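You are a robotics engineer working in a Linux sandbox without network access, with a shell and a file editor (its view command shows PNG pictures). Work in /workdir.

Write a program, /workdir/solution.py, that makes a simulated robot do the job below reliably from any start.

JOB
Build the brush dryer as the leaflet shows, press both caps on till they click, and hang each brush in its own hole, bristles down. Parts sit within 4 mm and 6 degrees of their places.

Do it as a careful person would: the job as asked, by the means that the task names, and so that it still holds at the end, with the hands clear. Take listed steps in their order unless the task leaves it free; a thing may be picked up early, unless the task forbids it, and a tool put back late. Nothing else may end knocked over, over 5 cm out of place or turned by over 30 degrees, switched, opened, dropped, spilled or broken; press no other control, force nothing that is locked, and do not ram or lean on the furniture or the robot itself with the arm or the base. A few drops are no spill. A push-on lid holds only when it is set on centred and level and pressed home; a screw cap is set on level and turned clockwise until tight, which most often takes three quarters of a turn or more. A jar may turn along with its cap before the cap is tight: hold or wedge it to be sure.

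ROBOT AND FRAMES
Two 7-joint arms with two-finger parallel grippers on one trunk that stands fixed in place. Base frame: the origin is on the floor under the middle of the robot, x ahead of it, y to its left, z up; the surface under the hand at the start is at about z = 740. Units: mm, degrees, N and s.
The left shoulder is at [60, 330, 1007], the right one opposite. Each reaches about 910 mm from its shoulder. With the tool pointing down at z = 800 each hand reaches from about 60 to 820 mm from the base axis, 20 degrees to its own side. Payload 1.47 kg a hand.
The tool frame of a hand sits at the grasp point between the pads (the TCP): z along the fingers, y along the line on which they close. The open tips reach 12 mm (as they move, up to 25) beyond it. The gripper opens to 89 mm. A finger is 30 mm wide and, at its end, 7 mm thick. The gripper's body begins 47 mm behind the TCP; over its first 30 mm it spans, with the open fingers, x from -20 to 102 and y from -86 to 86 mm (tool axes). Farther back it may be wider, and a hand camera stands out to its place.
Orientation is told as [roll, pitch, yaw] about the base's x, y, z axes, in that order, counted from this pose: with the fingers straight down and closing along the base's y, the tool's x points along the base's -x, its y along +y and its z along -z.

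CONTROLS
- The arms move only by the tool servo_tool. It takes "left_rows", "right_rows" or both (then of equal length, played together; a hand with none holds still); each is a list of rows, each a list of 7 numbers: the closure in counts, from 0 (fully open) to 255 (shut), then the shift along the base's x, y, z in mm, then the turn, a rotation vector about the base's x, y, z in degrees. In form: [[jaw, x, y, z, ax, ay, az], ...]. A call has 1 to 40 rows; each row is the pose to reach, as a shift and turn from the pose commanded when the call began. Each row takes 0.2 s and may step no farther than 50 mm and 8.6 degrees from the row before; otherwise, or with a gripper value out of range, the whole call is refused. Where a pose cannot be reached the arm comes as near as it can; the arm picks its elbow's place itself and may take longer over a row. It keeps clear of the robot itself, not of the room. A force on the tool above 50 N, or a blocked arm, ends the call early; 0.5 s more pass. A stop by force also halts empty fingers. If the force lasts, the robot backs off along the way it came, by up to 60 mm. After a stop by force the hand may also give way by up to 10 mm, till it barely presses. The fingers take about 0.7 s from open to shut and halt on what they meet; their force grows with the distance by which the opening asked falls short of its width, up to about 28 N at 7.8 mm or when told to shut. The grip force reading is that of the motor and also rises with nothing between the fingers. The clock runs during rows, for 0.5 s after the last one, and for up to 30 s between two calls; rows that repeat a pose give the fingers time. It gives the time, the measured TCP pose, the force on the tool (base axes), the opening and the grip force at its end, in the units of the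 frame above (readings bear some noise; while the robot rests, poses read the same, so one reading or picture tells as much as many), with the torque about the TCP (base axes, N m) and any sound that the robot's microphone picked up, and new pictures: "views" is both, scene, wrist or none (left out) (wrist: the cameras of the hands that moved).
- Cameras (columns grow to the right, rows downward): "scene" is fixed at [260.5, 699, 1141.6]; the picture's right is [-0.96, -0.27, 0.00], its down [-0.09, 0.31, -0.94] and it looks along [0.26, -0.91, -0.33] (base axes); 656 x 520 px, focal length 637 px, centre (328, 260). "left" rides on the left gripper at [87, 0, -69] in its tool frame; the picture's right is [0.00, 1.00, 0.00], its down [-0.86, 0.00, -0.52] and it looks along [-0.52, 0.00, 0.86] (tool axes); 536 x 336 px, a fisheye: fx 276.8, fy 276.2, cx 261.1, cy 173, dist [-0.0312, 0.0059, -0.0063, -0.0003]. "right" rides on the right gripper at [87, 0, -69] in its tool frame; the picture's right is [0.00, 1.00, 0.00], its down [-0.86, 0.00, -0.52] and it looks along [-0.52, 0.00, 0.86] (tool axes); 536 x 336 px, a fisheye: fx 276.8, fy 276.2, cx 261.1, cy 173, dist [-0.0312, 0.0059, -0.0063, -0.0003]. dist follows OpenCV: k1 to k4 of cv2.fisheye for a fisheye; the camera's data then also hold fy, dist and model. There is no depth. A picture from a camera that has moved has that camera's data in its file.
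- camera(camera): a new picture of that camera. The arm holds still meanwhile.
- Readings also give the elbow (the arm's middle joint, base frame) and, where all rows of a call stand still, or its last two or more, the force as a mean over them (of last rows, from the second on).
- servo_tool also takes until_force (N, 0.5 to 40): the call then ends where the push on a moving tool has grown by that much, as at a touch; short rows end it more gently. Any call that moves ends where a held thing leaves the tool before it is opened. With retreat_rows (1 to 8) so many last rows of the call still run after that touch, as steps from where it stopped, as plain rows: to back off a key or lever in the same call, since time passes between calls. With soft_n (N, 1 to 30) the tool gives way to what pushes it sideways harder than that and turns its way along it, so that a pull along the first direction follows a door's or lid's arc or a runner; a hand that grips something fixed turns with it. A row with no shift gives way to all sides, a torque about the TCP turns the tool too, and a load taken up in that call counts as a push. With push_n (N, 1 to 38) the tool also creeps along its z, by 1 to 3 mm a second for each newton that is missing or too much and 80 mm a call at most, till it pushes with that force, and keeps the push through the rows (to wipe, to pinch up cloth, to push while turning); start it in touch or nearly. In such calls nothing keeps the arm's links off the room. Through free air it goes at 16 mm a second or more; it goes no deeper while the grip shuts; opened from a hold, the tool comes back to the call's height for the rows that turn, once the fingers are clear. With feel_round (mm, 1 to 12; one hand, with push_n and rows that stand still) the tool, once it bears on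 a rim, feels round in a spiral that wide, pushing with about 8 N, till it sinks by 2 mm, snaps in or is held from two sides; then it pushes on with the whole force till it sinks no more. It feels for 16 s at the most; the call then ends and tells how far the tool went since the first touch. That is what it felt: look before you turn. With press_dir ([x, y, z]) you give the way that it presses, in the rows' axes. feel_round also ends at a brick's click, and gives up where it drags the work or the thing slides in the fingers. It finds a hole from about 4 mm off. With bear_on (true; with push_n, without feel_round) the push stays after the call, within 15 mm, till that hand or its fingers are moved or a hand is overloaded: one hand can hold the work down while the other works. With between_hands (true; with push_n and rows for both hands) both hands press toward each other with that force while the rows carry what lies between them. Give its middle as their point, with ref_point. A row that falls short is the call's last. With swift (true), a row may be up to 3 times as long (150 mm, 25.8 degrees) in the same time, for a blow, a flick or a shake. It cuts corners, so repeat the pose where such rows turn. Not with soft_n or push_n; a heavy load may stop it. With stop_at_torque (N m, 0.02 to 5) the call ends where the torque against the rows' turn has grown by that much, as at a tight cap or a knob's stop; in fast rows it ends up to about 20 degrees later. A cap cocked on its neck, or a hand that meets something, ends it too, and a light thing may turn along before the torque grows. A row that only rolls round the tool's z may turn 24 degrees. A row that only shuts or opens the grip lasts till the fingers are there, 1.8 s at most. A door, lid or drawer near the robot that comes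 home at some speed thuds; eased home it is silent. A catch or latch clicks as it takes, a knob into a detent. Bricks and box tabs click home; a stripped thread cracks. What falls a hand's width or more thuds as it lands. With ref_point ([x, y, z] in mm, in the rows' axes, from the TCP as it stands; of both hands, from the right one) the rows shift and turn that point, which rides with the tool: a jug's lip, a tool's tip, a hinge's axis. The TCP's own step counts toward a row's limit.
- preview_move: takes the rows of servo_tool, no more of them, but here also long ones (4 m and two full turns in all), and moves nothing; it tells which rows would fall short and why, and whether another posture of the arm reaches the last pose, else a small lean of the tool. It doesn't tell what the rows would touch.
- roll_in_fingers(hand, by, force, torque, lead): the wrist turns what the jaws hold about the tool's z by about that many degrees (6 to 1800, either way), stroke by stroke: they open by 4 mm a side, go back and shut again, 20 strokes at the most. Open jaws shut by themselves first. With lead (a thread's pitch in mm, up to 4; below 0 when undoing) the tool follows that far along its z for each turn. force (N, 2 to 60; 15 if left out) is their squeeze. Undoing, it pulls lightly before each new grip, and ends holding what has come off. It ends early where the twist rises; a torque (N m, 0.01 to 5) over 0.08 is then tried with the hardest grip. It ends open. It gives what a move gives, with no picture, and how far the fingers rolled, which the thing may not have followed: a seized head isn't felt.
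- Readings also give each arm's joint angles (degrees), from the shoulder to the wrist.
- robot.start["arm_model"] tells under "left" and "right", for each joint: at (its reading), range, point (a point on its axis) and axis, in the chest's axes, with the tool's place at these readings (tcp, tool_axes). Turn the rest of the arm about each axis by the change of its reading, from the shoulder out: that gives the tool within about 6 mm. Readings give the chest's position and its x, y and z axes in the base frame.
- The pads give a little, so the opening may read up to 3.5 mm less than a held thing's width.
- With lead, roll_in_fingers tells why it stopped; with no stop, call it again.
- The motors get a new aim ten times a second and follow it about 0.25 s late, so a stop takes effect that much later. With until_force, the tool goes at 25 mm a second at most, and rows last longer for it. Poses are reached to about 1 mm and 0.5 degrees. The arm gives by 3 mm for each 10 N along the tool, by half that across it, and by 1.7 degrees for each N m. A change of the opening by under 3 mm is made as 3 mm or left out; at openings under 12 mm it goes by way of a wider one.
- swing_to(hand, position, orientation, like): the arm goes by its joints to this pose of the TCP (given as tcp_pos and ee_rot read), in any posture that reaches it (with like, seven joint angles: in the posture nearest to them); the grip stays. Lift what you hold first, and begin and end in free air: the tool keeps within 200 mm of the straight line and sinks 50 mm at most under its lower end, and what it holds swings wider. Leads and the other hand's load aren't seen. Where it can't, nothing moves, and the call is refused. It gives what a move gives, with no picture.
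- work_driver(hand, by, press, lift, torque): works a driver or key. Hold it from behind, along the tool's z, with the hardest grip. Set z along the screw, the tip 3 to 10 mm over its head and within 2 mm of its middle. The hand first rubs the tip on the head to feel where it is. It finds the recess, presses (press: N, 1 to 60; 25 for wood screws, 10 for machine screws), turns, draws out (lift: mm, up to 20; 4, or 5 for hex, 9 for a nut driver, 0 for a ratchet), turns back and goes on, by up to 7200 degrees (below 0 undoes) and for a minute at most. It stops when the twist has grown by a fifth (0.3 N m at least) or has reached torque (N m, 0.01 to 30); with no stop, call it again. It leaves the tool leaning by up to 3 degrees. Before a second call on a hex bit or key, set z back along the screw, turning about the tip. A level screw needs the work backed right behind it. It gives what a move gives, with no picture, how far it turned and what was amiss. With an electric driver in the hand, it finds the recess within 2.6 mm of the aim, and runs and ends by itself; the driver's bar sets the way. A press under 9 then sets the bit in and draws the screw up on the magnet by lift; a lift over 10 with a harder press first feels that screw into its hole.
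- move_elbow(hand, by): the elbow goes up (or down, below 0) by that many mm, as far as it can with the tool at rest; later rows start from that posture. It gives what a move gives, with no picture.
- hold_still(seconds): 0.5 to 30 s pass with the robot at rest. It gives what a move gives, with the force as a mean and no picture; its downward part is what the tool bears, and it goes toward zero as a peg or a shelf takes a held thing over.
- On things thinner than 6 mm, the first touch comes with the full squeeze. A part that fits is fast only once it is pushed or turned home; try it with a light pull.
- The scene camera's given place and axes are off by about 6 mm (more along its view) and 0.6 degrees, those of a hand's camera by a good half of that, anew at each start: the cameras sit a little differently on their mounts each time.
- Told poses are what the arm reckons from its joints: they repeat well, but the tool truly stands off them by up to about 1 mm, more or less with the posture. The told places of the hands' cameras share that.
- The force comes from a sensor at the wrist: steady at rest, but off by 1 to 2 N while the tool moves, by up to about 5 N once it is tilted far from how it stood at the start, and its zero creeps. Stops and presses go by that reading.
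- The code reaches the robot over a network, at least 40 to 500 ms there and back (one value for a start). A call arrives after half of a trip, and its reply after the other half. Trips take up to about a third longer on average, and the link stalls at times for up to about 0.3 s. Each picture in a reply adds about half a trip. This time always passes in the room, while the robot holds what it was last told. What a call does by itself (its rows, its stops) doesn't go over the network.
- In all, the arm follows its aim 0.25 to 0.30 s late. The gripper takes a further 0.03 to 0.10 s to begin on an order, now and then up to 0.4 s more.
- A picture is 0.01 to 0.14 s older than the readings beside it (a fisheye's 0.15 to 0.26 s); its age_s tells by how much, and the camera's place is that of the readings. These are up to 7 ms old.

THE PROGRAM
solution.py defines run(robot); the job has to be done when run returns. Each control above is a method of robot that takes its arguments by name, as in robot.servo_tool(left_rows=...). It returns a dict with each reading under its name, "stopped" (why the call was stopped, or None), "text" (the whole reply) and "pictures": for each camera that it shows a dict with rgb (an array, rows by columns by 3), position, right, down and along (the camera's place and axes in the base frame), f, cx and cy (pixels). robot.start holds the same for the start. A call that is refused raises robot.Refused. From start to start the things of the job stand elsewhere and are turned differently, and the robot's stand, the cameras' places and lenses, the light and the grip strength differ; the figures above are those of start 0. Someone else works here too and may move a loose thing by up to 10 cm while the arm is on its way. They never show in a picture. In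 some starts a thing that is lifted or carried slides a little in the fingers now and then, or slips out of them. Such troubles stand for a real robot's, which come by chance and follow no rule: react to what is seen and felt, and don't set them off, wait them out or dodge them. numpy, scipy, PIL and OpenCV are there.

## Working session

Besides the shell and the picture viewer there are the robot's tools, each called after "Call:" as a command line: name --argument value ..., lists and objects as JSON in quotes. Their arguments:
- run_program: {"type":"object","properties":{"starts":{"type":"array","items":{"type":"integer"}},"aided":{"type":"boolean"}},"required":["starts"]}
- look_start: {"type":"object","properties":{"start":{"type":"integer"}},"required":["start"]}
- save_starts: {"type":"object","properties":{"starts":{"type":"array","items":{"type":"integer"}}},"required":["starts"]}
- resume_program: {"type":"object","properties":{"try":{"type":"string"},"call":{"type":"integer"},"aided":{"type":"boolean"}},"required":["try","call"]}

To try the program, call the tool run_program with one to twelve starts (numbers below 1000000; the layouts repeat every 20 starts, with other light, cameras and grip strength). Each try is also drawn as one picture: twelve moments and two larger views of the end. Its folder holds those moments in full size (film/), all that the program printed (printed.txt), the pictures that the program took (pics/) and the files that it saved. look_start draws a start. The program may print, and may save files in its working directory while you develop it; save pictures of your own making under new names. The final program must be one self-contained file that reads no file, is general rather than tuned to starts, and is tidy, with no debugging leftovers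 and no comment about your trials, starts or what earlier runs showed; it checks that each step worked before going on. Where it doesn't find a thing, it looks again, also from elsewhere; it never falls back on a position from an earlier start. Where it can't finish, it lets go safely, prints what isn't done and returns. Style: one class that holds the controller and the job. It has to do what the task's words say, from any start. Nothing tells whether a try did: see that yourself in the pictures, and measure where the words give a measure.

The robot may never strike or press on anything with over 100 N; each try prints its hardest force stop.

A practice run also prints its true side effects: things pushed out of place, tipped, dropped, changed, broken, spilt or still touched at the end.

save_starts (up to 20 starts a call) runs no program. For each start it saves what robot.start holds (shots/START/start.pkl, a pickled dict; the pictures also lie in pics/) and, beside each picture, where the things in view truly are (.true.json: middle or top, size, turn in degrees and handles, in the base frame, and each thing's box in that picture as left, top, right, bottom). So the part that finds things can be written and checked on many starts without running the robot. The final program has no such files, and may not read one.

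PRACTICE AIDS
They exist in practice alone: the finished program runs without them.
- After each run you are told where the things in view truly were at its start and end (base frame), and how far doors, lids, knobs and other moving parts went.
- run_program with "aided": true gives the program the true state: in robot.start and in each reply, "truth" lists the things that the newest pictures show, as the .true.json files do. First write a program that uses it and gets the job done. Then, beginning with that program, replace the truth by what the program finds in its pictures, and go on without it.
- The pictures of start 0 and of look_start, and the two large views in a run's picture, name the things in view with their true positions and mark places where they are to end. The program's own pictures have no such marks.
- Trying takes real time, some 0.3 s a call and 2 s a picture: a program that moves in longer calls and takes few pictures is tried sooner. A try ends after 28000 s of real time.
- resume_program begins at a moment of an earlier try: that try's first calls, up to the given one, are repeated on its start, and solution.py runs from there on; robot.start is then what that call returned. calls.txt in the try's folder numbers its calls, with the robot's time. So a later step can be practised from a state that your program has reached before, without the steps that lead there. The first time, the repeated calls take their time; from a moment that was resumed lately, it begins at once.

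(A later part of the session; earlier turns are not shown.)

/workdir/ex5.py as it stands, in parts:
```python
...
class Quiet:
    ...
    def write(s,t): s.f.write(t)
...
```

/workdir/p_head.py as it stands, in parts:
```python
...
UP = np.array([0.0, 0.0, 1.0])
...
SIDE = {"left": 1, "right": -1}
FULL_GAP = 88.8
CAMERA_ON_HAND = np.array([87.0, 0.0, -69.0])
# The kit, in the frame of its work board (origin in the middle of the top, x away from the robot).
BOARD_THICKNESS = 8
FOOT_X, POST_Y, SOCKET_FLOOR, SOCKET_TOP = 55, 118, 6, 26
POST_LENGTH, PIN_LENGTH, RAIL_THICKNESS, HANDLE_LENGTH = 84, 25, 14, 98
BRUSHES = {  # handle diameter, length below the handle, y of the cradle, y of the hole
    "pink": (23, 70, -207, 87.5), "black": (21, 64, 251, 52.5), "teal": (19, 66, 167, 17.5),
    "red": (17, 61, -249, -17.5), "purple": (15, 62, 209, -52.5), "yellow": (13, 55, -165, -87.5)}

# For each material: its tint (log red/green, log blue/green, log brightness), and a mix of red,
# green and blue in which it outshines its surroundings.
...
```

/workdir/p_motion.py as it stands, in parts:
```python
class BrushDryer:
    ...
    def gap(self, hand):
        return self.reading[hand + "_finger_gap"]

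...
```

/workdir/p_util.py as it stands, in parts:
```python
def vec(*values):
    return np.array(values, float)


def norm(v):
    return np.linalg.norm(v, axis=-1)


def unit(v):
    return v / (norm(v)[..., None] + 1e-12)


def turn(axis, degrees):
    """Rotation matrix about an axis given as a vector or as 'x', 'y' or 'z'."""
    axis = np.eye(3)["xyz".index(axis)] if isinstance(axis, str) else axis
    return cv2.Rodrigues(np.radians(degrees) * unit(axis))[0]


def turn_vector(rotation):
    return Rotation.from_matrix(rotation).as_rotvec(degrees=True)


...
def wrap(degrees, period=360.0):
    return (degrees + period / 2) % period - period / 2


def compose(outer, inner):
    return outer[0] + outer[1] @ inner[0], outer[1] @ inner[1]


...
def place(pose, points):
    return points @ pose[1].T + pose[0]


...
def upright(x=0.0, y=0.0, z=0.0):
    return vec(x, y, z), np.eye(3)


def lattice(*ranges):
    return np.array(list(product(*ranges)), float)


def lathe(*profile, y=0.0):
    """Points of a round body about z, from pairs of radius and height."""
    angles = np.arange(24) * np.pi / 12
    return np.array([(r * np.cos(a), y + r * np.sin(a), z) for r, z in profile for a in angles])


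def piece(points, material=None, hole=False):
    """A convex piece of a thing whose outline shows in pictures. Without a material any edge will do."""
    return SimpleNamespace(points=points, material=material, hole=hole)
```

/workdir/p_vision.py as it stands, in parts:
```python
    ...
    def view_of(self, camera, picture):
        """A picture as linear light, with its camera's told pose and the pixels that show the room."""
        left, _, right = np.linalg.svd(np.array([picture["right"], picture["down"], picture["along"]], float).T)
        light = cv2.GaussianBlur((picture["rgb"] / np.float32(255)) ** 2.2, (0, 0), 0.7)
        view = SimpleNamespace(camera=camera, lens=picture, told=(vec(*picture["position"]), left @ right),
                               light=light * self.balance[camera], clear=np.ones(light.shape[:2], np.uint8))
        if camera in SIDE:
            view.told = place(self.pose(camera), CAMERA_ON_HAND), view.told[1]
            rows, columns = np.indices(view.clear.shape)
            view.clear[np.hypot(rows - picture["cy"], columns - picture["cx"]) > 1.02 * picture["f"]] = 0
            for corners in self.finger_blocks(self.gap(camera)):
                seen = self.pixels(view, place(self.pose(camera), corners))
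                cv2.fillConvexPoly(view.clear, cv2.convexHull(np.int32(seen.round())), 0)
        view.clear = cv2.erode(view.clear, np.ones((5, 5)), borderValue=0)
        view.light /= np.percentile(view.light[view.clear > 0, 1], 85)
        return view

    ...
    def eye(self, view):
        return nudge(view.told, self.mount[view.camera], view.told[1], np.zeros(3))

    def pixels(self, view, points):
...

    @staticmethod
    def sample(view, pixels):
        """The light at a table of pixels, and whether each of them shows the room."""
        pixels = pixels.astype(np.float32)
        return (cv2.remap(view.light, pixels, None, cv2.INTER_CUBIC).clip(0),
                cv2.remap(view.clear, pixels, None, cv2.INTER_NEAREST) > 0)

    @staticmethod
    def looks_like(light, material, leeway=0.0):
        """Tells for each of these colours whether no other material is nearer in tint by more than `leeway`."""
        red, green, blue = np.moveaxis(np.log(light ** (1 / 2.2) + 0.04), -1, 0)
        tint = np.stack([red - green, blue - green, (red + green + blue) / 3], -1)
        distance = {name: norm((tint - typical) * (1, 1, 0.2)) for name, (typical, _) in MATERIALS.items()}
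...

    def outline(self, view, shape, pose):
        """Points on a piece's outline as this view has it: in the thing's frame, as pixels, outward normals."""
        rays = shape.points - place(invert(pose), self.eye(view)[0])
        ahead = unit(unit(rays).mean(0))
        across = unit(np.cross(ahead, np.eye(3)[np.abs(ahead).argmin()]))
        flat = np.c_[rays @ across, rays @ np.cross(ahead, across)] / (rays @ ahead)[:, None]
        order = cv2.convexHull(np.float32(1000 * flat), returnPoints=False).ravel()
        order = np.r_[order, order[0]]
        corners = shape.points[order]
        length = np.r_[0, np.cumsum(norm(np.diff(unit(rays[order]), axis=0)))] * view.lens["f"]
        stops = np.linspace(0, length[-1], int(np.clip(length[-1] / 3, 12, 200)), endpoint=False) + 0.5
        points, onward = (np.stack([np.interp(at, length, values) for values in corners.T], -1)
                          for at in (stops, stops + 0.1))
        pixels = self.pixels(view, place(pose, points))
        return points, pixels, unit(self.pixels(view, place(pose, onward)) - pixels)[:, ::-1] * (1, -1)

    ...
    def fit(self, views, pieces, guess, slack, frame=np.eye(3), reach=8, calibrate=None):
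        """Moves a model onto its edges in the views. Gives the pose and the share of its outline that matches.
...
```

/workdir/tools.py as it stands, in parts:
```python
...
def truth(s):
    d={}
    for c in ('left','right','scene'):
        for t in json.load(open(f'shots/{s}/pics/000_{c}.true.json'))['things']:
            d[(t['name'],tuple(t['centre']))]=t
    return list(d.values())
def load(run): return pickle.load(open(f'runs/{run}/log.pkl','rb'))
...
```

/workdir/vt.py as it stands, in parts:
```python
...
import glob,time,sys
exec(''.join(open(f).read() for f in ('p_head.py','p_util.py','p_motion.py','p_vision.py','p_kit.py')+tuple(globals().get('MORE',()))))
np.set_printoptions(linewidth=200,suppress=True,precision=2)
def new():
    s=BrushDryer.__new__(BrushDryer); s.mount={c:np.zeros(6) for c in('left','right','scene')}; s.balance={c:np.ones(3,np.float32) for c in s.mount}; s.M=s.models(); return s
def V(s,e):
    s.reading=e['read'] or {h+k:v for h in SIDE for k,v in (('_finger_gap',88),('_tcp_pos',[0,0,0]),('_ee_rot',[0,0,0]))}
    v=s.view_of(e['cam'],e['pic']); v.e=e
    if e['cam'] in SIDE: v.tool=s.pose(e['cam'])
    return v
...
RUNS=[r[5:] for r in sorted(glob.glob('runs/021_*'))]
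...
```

View /workdir/v/a.png

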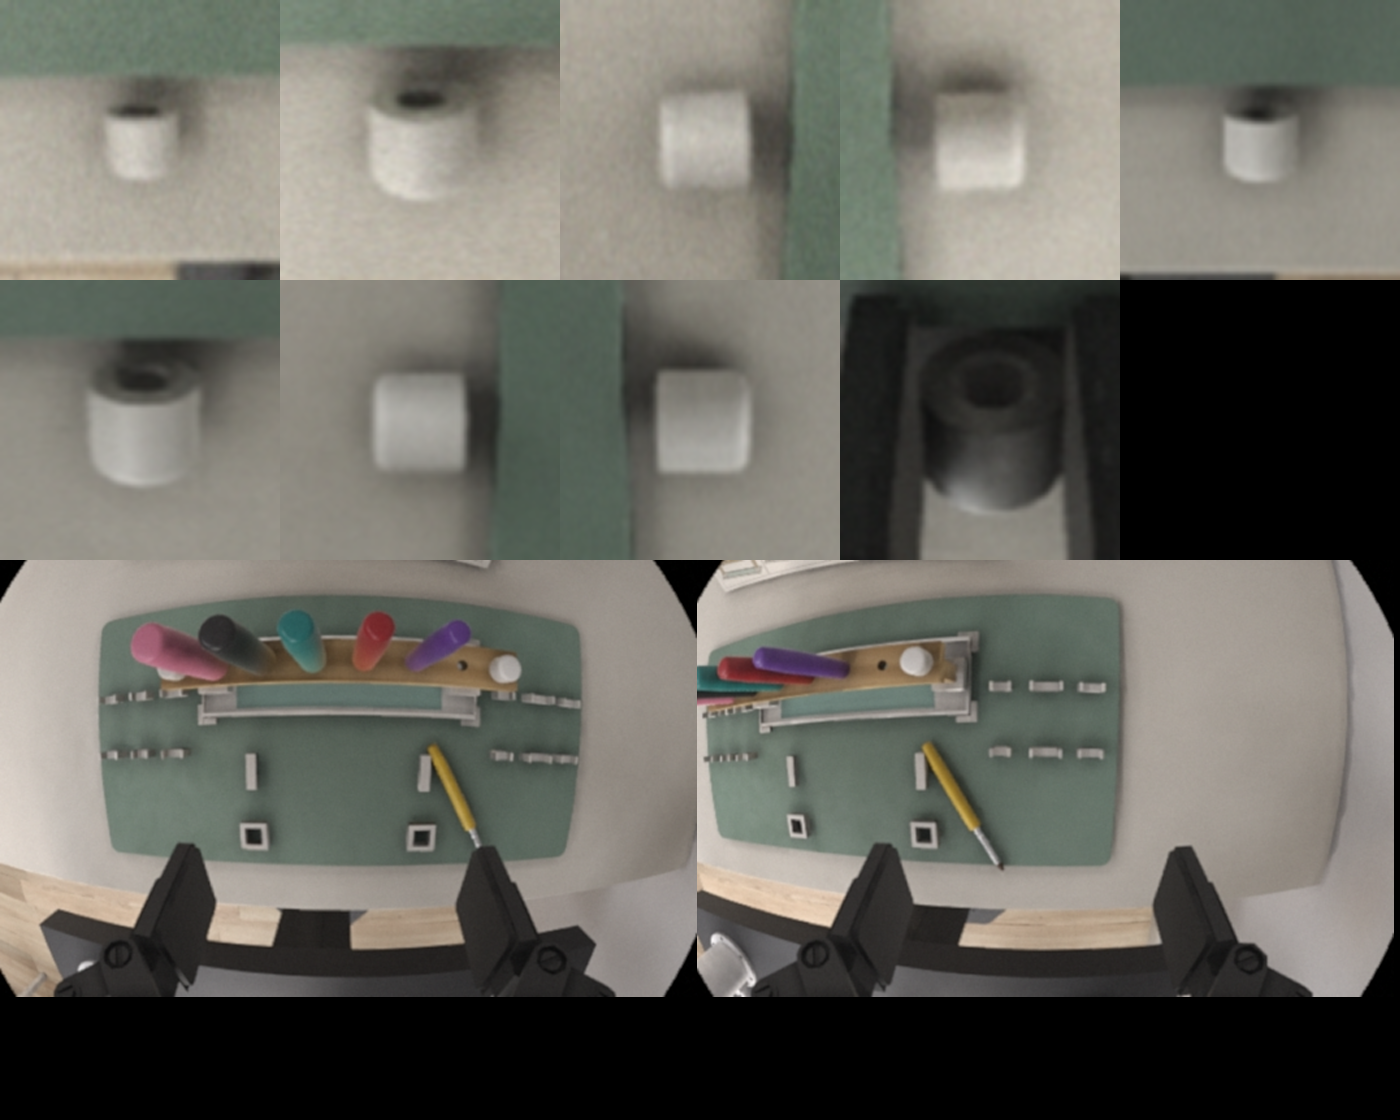

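```bash
cd /workdir && python3 - <<'E'
s=open('p_head.py').read()
a=s.index('# For each material')
s=s[:a]+'''TINTS = {  # log red/green, log blue/green, log brightness
    "board": (-0.13, -0.10, -0.50), "white": (0.02, -0.03, 0.00), "wood": (0.20, -0.35, -0.25),
    "pink": (0.44, 0.15, -0.25), "black": (0.02, 0.00, -1.15), "teal": (-0.63, -0.02, -0.65),
    "red": (0.78, 0.04, -0.75), "purple": (0.29, 0.54, -0.60), "yellow": (0.18, -0.84, -0.45)}

# How far off a guess may be: three shifts and three turns.
AT_REST = (4, 4, 0.3, 0.2, 0.2, 3)
ANYHOW = (10, 10, 8, 8, 8, 8)


'''
open('p_head.py','w').write(s)
s=open('p_vision.py').read()
a=s.index('    @staticmethod\n    def looks_like'); b=s.index('    def outline')
s=s[:a]+'''    @staticmethod
    def tint(light):
        red, green, blue = np.moveaxis(np.log(light ** (1 / 2.2) + 0.04), -1, 0)
        return np.stack([red - green, blue - green, (red + green + blue) / 3], -1)

    def looks_like(self, light, material, leeway=0.0):
        """Tells for each of these colours whether no other material is nearer in tint by more than `leeway`."""
        tint = self.tint(light)
        distance = {name: norm((tint - typical) * (1, 1, 0.2)) for name, typical in TINTS.items()}
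        return distance[material] <= np.min(list(distance.values()), 0) + leeway

'''+s[b:]
a=s.index('\n    @staticmethod\n    def finger_blocks')
s=s[:a]
s=s.replace('''            for corners in self.finger_blocks(self.gap(camera)):
                seen = self.pixels(view, place(self.pose(camera), corners))''','''            for finger in self.finger_blocks(self.gap(camera)):
                seen = self.pixels(view, place(self.pose(camera), lattice(*finger)))''')
open('p_vision.py','w').write(s)
s=open('p_util.py').read()
s+='''def filled(block, spacing):
    """Points all through a block, which is given by its ranges along x, y and z."""
    return lattice(*(np.linspace(low, high, int(np.ceil(abs(high - low) / spacing)) + 1) for low, high in block))


def along(direction):
    """Axes for a thing that lies with its z in this direction: its x points down."""
    sideways = unit(np.cross(UP, direction))
    return np.c_[np.cross(sideways, direction), sideways, direction]


'''
open('p_util.py','w').write(s)
E
cat > p_kit.py <<'E'

    # ------------------------------------------------------------------ the kit

    def lay_out_kit(self):
        """Describes the parts, in the leaflet's order, each at the place where the board keeps it.

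        A part goes to `seat` in the frame of its `base`, which it meets `entry` above that. It counts as
        in when it has come within `home` of the seat. A grasp is the tool's tilt, the height on the part's
        axis and the depth of that point along the fingers. `spins` are the sides from which it can be
        taken, `turns` the ways in which it can sit.
        """
        def part(name, stored, **facts):
            return SimpleNamespace(name=name, pose=stored and compose(self.board, stored), done=False, **facts)

        any_way, square, sides = np.arange(-180, 180, 5), (0, 90, -90, 180), (POST_Y, -POST_Y)
        self.foot = part("foot", upright(FOOT_X), pieces=[
            piece(lattice((-8.4, 8.4), (y - 8.4, y + 8.4), (SOCKET_TOP,)), "white", hole=True) for y in sides])
        self.posts = [part(
            f"{hand} post", upright(-104, 85 * side), material="wood", width=16, block=((-8, 8), (-8, 8), (0, 109)),
            pieces=[piece(lattice((-8, 8), (-8, 8), (0, POST_LENGTH)), "wood"), piece(lathe((4, 90), (4, 109)))],
            grasps=[(0, 74, 0), (88.5, 76, 18.5), (80, 72, 21)], spins=square, turns=square,
            base=self.foot, seat=vec(0, POST_Y * side, SOCKET_FLOOR), entry=20, home=8, force=8)
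            for hand, side in SIDE.items()]
        holes = [(y, diameter - 5.5) for diameter, _, _, y in BRUSHES.values()] + [(y, 8.6) for y in sides]
        rail = (-15, 15), (-132, 132), (0, RAIL_THICKNESS)
        self.rail = part(
            "rail", upright(-38, 0, 10), material="wood", width=30, block=rail, pieces=[piece(lattice(*rail), "wood")]
            + [piece(lathe((bore / 2, RAIL_THICKNESS), y=y), "wood", hole=True) for y, bore in holes],
            grasps=[(0, 20, 0), (0, 26.5, 0)], spins=(90, -90), turns=(0,),
            base=self.foot, seat=vec(0, 0, SOCKET_FLOOR + POST_LENGTH), entry=25, home=6, force=8)
        self.caps = [part(
            f"{hand} cap", None, material=None, width=19, block=((-9, 9), (-9, 9), (0, 17)),
            pieces=[piece(lathe((9.5, 0), (9.5, 15), (8, 17)))],
            grasps=[(0, 29, 0), (88.5, 16.5, 18)], spins=any_way, turns=any_way,
            base=self.rail, seat=vec(0, POST_Y * side, RAIL_THICKNESS + 0.5), entry=10.5, home=8.5, force=8)
            for hand, side in SIDE.items()]
        self.brushes = []
        for colour, (diameter, below, cradle_y, hole_y) in BRUSHES.items():
            radius = diameter / 2
            handle = lathe((radius, 0), (radius, 66), (radius - 1.5, 95), (radius - 2.3, 97.2), (radius - 4, 98))
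            self.brushes.append(part(
                f"{colour} brush", (vec(-32, cradle_y, 9.5 + radius), along(vec(1, 0, 0))), material=colour,
                width=diameter, block=((-radius, radius), (-radius, radius), (-below, 98)),
                pieces=[piece(handle, colour), piece(lathe((radius - 3.5, -45), (radius - 3.5, -10)))],
                grasps=[(88.5, height, depth) for height in (43, 56, 30) for depth in (16, 18, 20)],
                spins=any_way, turns=any_way,
                base=self.rail, seat=vec(0, hole_y, RAIL_THICKNESS), entry=below, home=4, force=3))
        self.parts = [*self.posts, self.rail, *self.caps, *self.brushes]

    def fixtures(self):
        """The blocks that stand on the board and round it, each with its pose."""
        blocks = [((14, 99), (-141, 141), (0, 12)), ((175, 500), (-250, 250), (-8, 70)),
                  ((215, 500), (-250, 250), (70, 270)), ((-600, 600), (-900, -500), (-8, 900))]
        for side in (1, -1):
            blocks += [((40, 70), (103 * side, 133 * side), (0, SOCKET_TOP)),
                       ((-118, -90), (71 * side, 99 * side), (0, 12)), ((-54, -21), (80 * side, 90 * side), (0, 10))]
        for diameter, _, y, _ in BRUSHES.values():
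            blocks += [(x, (y - diameter / 2 - 4.5, y + diameter / 2 + 4.5), (0, diameter + 8))
                       for x in ((-21, -13), (40, 47))]
        return [(self.board, block) for block in blocks]

    def clutter(self, without=None):
        """The fixtures, and the parts whose places are known."""
        return self.fixtures() + [(part.pose, part.block) for part in self.parts if part.pose and part is not without]

    def ground(self, points):
        """Points of the board's frame, set down on the board or the table."""
        beside = (np.abs(points[..., :2]) > BOARD_HALF).any(-1, keepdims=True)
        return place(self.board, points * (1, 1, 0) - BOARD_THICKNESS * UP * beside)

    @staticmethod
    def finger_blocks(gap):
        """The blocks that make up the two fingers, in the tool frame."""
        tip = np.interp(gap, (30, 44, 67, 89), (25, 23.7, 19.3, 12))
        blocks = [((-13, 15), (0, 7), (0, -13)), ((-14, 16), (0, 13), (-13, -40)),
                  ((-17, 17), (0, 22), (-36, -75)), ((-8, 8), (22, 50), (-55, -85))]
        return [(x, side * (vec(*y) + gap / 2), vec(*z) + tip) for x, y, z in blocks for side in (1, -1)]
E
sed -i 's/^BOARD_THICKNESS = 8/BOARD_HALF, BOARD_THICKNESS = (140, 280), 8/; s/^POST_LENGTH, PIN_LENGTH, RAIL_THICKNESS, HANDLE_LENGTH = .*/POST_LENGTH, RAIL_THICKNESS = 84, 14/' p_head.py
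cat > p_find.py <<'E'

    # ------------------------------------------------------------------ finding things

    def rough_board(self, views):
        """The board's pose from the largest green patch on the table, or None."""
        points = lattice(np.arange(100, 1000, 4), np.arange(-700, 700, 4), (TABLE_HEIGHT + BOARD_THICKNESS,))
        points = points.reshape(225, 350, 3)
        green, seen = np.zeros((2, *points.shape[:2]))
        for view in views:
            light, clear = self.sample(view, self.pixels(view, points))
            tint = self.tint(cv2.blur(light, (3, 3)))
            if clear.any():
                tint -= np.median(tint[clear & (tint[..., 2] >= np.percentile(tint[clear, 2], 70))], 0)
                green += clear & (tint[..., 0] < -0.08) & (tint[..., 1] < 0.04) & (tint[..., 2] > -1.2)
                seen += clear
        mask = cv2.morphologyEx(np.uint8(green > 0.4 * seen), cv2.MORPH_OPEN, np.ones((3, 3)))
        _, labels, stats, _ = cv2.connectedComponentsWithStats(cv2.dilate(mask, np.ones((5, 5))))
        if len(stats) < 2:
            return None
        patch = points[(labels == 1 + stats[1:, cv2.CC_STAT_AREA].argmax()) & (mask > 0)]
        middle, size, angle = cv2.minAreaRect(np.float32(patch[:, :2]))
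        if np.abs(np.sort(size) / 2 - BOARD_HALF).max() > 50:
            return None
        return vec(*middle, patch[0, 2]), turn("z", wrap(angle + 90 * (size[0] > size[1]), 180))

    def spots(self, part, views):
        """Places where a loose part may lie, the likeliest first, each with the way it stretches."""
        grid = lattice(np.arange(-230, 180, 2), np.arange(-490, 490, 2), (0,)).reshape(205, 490, 3)
        points = self.ground(grid) + UP * (16 if part in self.caps else 10)
        across, down = np.mgrid[-9:10, -9:10] * 2
        radius, sector = np.hypot(across, down), np.floor(np.arctan2(down, across) / np.pi * 4) % 8
        total, seen = np.zeros((2, *grid.shape[:2]))
        for view in views:
            rest = SimpleNamespace(**{**vars(view), "clear": view.clear.copy()})
            for pose, block in self.clutter(without=part):
                if np.ptp(block[0]) < 200 and (part in self.caps or block[2][1] > 32 or pose is not self.board):
                    corners = self.pixels(view, place(pose, filled(block, 40)))
                    cv2.fillConvexPoly(rest.clear, cv2.convexHull(np.int32(corners.round())), 0)
            light, clear = self.sample(rest, self.pixels(view, points))
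            if part in self.caps:
                shine = np.log(light.min(-1) + 0.02)
                disc, *ring = (cv2.filter2D(shine, -1, zone / zone.sum()) for zone in [radius < 7]
                               + [(radius > 11) & (radius < 17) & (sector == k) for k in range(8)])
                likeness = (disc - np.sort(ring, 0)[-2]).clip(-0.05, 0.3) * self.looks_like(light, "white", 0.1)
            else:
                likeness = self.looks_like(light, part.material) - 0.5
            weight = clear * (300 / norm(points - self.eye(view)[0])) ** 3
            total, seen = total + weight * likeness, seen + weight
        likeness = total / (seen + 0.2)
        count, labels = cv2.connectedComponents(np.uint8(likeness > 0.03))
        spots = []
        for label in range(1, count):
            patch, weights = grid[labels == label], likeness[labels == label]
            middle = np.average(patch, 0, weights)
            way = np.linalg.svd(patch - middle, full_matrices=False)[2][0]
            expected = 0 if part in self.caps else np.ptp(part.pieces[0].points, axis=0).max() * part.width
            merit = -abs(np.log(4 * len(patch) / expected)) if expected else weights.max()
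            spots.append((merit, self.ground(middle), self.board[1] @ way))
        return [spot[1:] for spot in sorted(spots, key=lambda spot: -spot[0]) if spot[0] > -1.6]

    def shading(self, views, pose):
        """How well the light on a cap in this pose agrees with the views: up is bright, its hole dark."""
        barrel = lathe((9.5, 3), (9.5, 7), (9.5, 11), (9.5, 14))
        top, rim, hole = lathe((2, 17), (4, 17), (6, 17)), lathe((6.8, 0)), lathe((1, 0), (2.5, 0))
        points = place(pose, np.vstack([barrel, top, rim, hole]))
        normals = np.vstack([unit(barrel * (1, 1, 0)), 0 * top + UP, 0 * rim - UP, 0 * hole - UP]) @ pose[1].T
        shade = 0.6 * normals[:, 2].clip(0) - (np.arange(len(points)) >= len(points) - len(hole))
        expected, actual = [], []
        for view in views:
            light, clear = self.sample(view, self.pixels(view, points)[None])
            facing = clear[0] & ((unit(self.eye(view)[0] - points) * normals).sum(1) > 0.2)
            if facing.any():
                shine = np.log(light[0, facing].mean(-1) + 0.02)
                expected.extend(shade[facing] - shade[facing].mean())
                actual.extend(shine - shine.mean())
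        return np.dot(expected, actual) / (norm(vec(*expected)) * np.hypot(norm(vec(*actual)), 0.7) + 1e-9)

    def match(self, part, views, guess, slack, reach=8):
        """Fits a part that is not in the hand. Gives its pose and how sure that is, from 0 to 1."""
        pieces = part.pieces
        if part in self.posts and guess[1][2, 2] > 0.9:
            pieces = [piece(np.maximum(pieces[0].points, (-8, -8, part.entry)), part.material)]
        pose, share = self.fit(views, pieces, guess, slack, reach=reach)
        return pose, share * self.shading(views, pose) if part in self.caps else share

    def recognise(self, part, views, spot, way):
        """Tries the ways in which a part can rest at a spot, and gives the best match."""
        middle = part.pieces[0].points.min(0) / 2 + part.pieces[0].points.max(0) / 2
        if part in self.caps:
            stances = [np.eye(3), turn("x", 180)] + [along(turn("z", angle)[0]) for angle in range(0, 360, 30)]
        elif part is self.rail:
            stances = [np.c_[np.cross(end, UP), end, UP] for end in (way, -way)]
        else:
            stances = [along(way), along(-way)] + [np.eye(3)] * (part in self.posts)
        slack = (4, 4, 0.5, 0.2, 0.2, 15) if part in self.caps else ANYHOW
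        matches = []
        for axes in stances:
            lowest = ((part.pieces[0].points - middle) @ axes[2]).min()
            pose = self.match(part, views, (spot - axes @ middle - UP * lowest, axes), slack, 16 if part.material else 6)
            matches.append(pose)
        return max(matches, key=lambda match: match[1])
E
sed -i 's/^FULL_GAP = 88.8/TABLE_HEIGHT = 740\nFULL_GAP = 88.8/' p_head.py
python3 - <<'E'
s=open('/workdir/vt.py').read()
s=s.replace("'p_kit.py')","'p_kit.py','p_find.py')").replace("; s.M=s.models(); return s","; return s")
s+='''def scene(r):
    L=load(r); s=new(); C=pickle.load(open('v/cal2.pkl','rb'))
    for h in SIDE: s.mount[h]=C[r,h][1]
    s.board=((C[r,'left'][0][0]+C[r,'right'][0][0])/2,np.eye(3)); s.lay_out_kit(); return L,s
'''
open('/workdir/vt.py','w').write(s)
E
cat > v8.py <<'E'
from vt import *
from tools import truth
for st in range(20):
    S=pickle.load(open(f'shots/{st}/start.pkl','rb')); s=new(); s.reading=S; b=vec(*[t for t in truth(st) if 'board' in t['name']][0]['centre'])
    g=s.rough_board([s.view_of('scene',S['pictures']['scene'])]); print(st,g and ((g[0]-b)[:2].round(),turn_vector(g[1])[2].round(1)),end='; ')
print()
for r in RUNS:
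    L,s=scene(r); W=[V(s,e) for e in L if e['tag']=='survey']; t=time.time()
    g=s.rough_board(W[:5]); sp=s.spots(s.caps[0],W); t=time.time()-t
    caps=[vec(*t['centre']) for e in L if e['tag']=='survey' for t in e['truth'] if 'cap' in t['name']]
    print(r[9:],g and ((g[0]-s.board[0])[:2].round(),turn_vector(g[1])[2].round(1)),len(sp),[min(norm((c-p)[:2]) for c in caps).round(1) for p,_ in sp[:2]],[(p-s.board[0])[:2].round().tolist() for p,_ in sp[2:5]],round(t,1))
E
python3 v8.py
```

```text
0 (array([-4., 19.]), np.float64(0.0)); 1 (array([-2., -3.]), np.float64(0.0)); 2 (array([-1., 11.]), np.float64(1.0)); 3 (array([ 16., -25.]), np.float64(0.6)); 4 (array([-12.,  13.]), np.float64(0.0)); 5 (array([-2.,  3.]), np.float64(0.0)); 6 (array([-2.,  9.]), np.float64(0.0)); 7 (array([-2., 15.]), np.float64(0.0)); 8 (array([-10.,  35.]), np.float64(0.0)); 9 (array([-2., 23.]), np.float64(0.0)); 10 (array([-4., -1.]), np.float64(0.0)); 11 (array([-4., -1.]), np.float64(0.0)); 12 (array([-22.,  17.]), np.float64(0.0)); 13 (array([4., 1.]), np.float64(1.1)); 14 (array([-14.,  21.]), np.float64(0.0)); 15 (array([ -2., -11.]), np.float64(0.0)); 16 (array([0., 1.]), np.float64(0.0)); 17 (array([12., -7.]), np.float64(0.0)); 18 (array([5., 3.]), np.float64(0.8)); 19 (array([ -8., -11.]), np.float64(0.0)); 
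20 (array([-1., -2.]), np.float64(0.0)) 24 [np.float64(1.5), np.float64(2.0)] [[49.0, -154.0], [-108.0, -70.0], [46.0, 234.0]] 0.9
21 (array([ 0., -1.]), np.float64(0.0)) 54 [np.float64(2.4), np.float64(1.5)] [[178.0, -104.0], [39.0, -155.0], [-54.0, 92.0]] 0.8
23 (array([-0.,  1.]), np.float64(0.0)) 26 [np.float64(1.6), np.float64(2.5)] [[48.0, -154.0], [49.0, 219.0], [48.0, 181.0]] 0.9
24 (array([ 0., -1.]), np.float64(0.0)) 25 [np.float64(2.3), np.float64(3.0)] [[-109.0, -70.0], [47.0, -154.0], [38.0, 181.0]] 0.9
26 (array([ 0., -2.]), np.float64(0.0)) 25 [np.float64(2.3), np.float64(169.1)] [[-19.0, -178.0], [39.0, -155.0], [-39.0, 302.0]] 0.9
27 (array([ 0., -1.]), np.float64(0.0)) 28 [np.float64(3.6), np.float64(228.6)] [[-158.0, 17.0], [48.0, 180.0], [-98.0, 99.0]] 0.9
28 (array([ 0., -0.]), np.float64(0.0)) 36 [np.float64(3.3), np.float64(2.3)] [[177.0, 147.0], [40.0, -154.0], [40.0, 182.0]] 0.9
29 (array([-2., -1.]), np.float64(0.0)) 38 [np.float64(0.9), np.float64(170.4)] [[-17.0, -179.0], [38.0, -156.0], [-161.0, 223.0]] 0.9
30 (array([-1.,  0.]), np.float64(0.0)) 33 [np.float64(4.3), np.float64(3.9)] [[48.0, 180.0], [49.0, -154.0], [48.0, 220.0]] 0.9
33 (array([-1., -1.]), np.float64(0.0)) 28 [np.float64(3.7), np.float64(3.2)] [[177.0, -88.0], [49.0, -154.0], [45.0, 152.0]] 0.9
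37 (array([ 0., -1.]), np.float64(0.0)) 30 [np.float64(1.3), np.float64(3.3)] [[177.0, -131.0], [49.0, 219.0], [48.0, 181.0]] 0.9
38 (array([0., 1.]), np.float64(0.0)) 36 [np.float64(4.5), np.float64(191.4)] [[-137.0, 220.0], [48.0, 180.0], [177.0, 11.0]] 0.9
```

```bash
cd /workdir && python3 - <<'E'
s=open('p_find.py').read()
s=s.replace("np.arange(-230, 180, 2), np.arange(-490, 490, 2), (0,)).reshape(205, 490, 3)","np.arange(-230, 166, 2), np.arange(-490, 490, 2), (0,)).reshape(-1, 490, 3)")
s=s.replace("place(pose, filled(block, 40))","place(pose, filled(np.sort(block) + (-4, 4), 40))")
s=s.replace("        count, labels = cv2.connectedComponents(np.uint8(likeness","        self.dbg_map = likeness\n        count, labels = cv2.connectedComponents(np.uint8(likeness")
s=s.replace("        return [spot[1:] for","        self.dbg_m = sorted([round(float(spot[0]), 2) for spot in spots])[::-1]\n        return [spot[1:] for")
open('p_find.py','w').write(s)
E
cat > v8.py <<'E'
from vt import *
ims=[]
for r in RUNS:
    L,s=scene(r); W=[V(s,e) for e in L if e['tag']=='survey']
    sp=s.spots(s.caps[0],W)
    caps=[vec(*t['centre']) for e in L if e['tag']=='survey' for t in e['truth'] if 'cap' in t['name']]
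    print(r[9:],len(sp),[float(min(norm((c-p)[:2]) for c in caps).round(1)) for p,_ in sp[:2]],s.dbg_m[:5],[(p-s.board[0])[:2].round().tolist() for p,_ in sp[2:4]])
    ims.append(cv2.cvtColor(np.uint8((s.dbg_map[::-1,::-1]*900+50).clip(0,255)),cv2.COLOR_GRAY2BGR))
cv2.imwrite('v/a.png',grid(ims,3))
E
python3 v8.py
```

```text
20 5 [1.5, 2.0] [0.29, 0.27, 0.11, 0.04, 0.03] [[-203.0, 199.0], [-229.0, 195.0]]
21 16 [2.4, 1.6] [0.28, 0.27, 0.26, 0.12, 0.09] [[163.0, 169.0], [75.0, 165.0]]
23 10 [1.6, 2.5] [0.27, 0.26, 0.24, 0.08, 0.04] [[163.0, -130.0], [-228.0, 194.0]]
24 10 [2.4, 3.0] [0.29, 0.29, 0.09, 0.06, 0.05] [[-206.0, 194.0], [-108.0, -66.0]]
26 11 [2.3, 3.0] [0.27, 0.26, 0.11, 0.05, 0.04] [[163.0, -186.0], [150.0, -203.0]]
27 10 [3.6, 3.0] [0.29, 0.25, 0.1, 0.1, 0.07] [[-203.0, -196.0], [-202.0, 197.0]]
28 25 [3.2, 2.3] [0.28, 0.27, 0.18, 0.15, 0.14] [[73.0, 179.0], [-131.0, -108.0]]
29 19 [0.8, 4.5] [0.28, 0.17, 0.1, 0.08, 0.08] [[-215.0, -199.0], [25.0, -184.0]]
30 5 [4.3, 3.9] [0.28, 0.27, 0.1, 0.06, 0.03] [[-136.0, 111.0], [10.0, -184.0]]
33 11 [3.7, 3.3] [0.29, 0.28, 0.14, 0.08, 0.06] [[163.0, -154.0], [-229.0, -201.0]]
37 8 [1.3, 3.3] [0.29, 0.27, 0.04, 0.04, 0.04] [[-204.0, 197.0], [-230.0, 202.0]]
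38 13 [4.4, 4.9] [0.28, 0.25, 0.25, 0.05, 0.05] [[163.0, 187.0], [-229.0, -151.0]]
```

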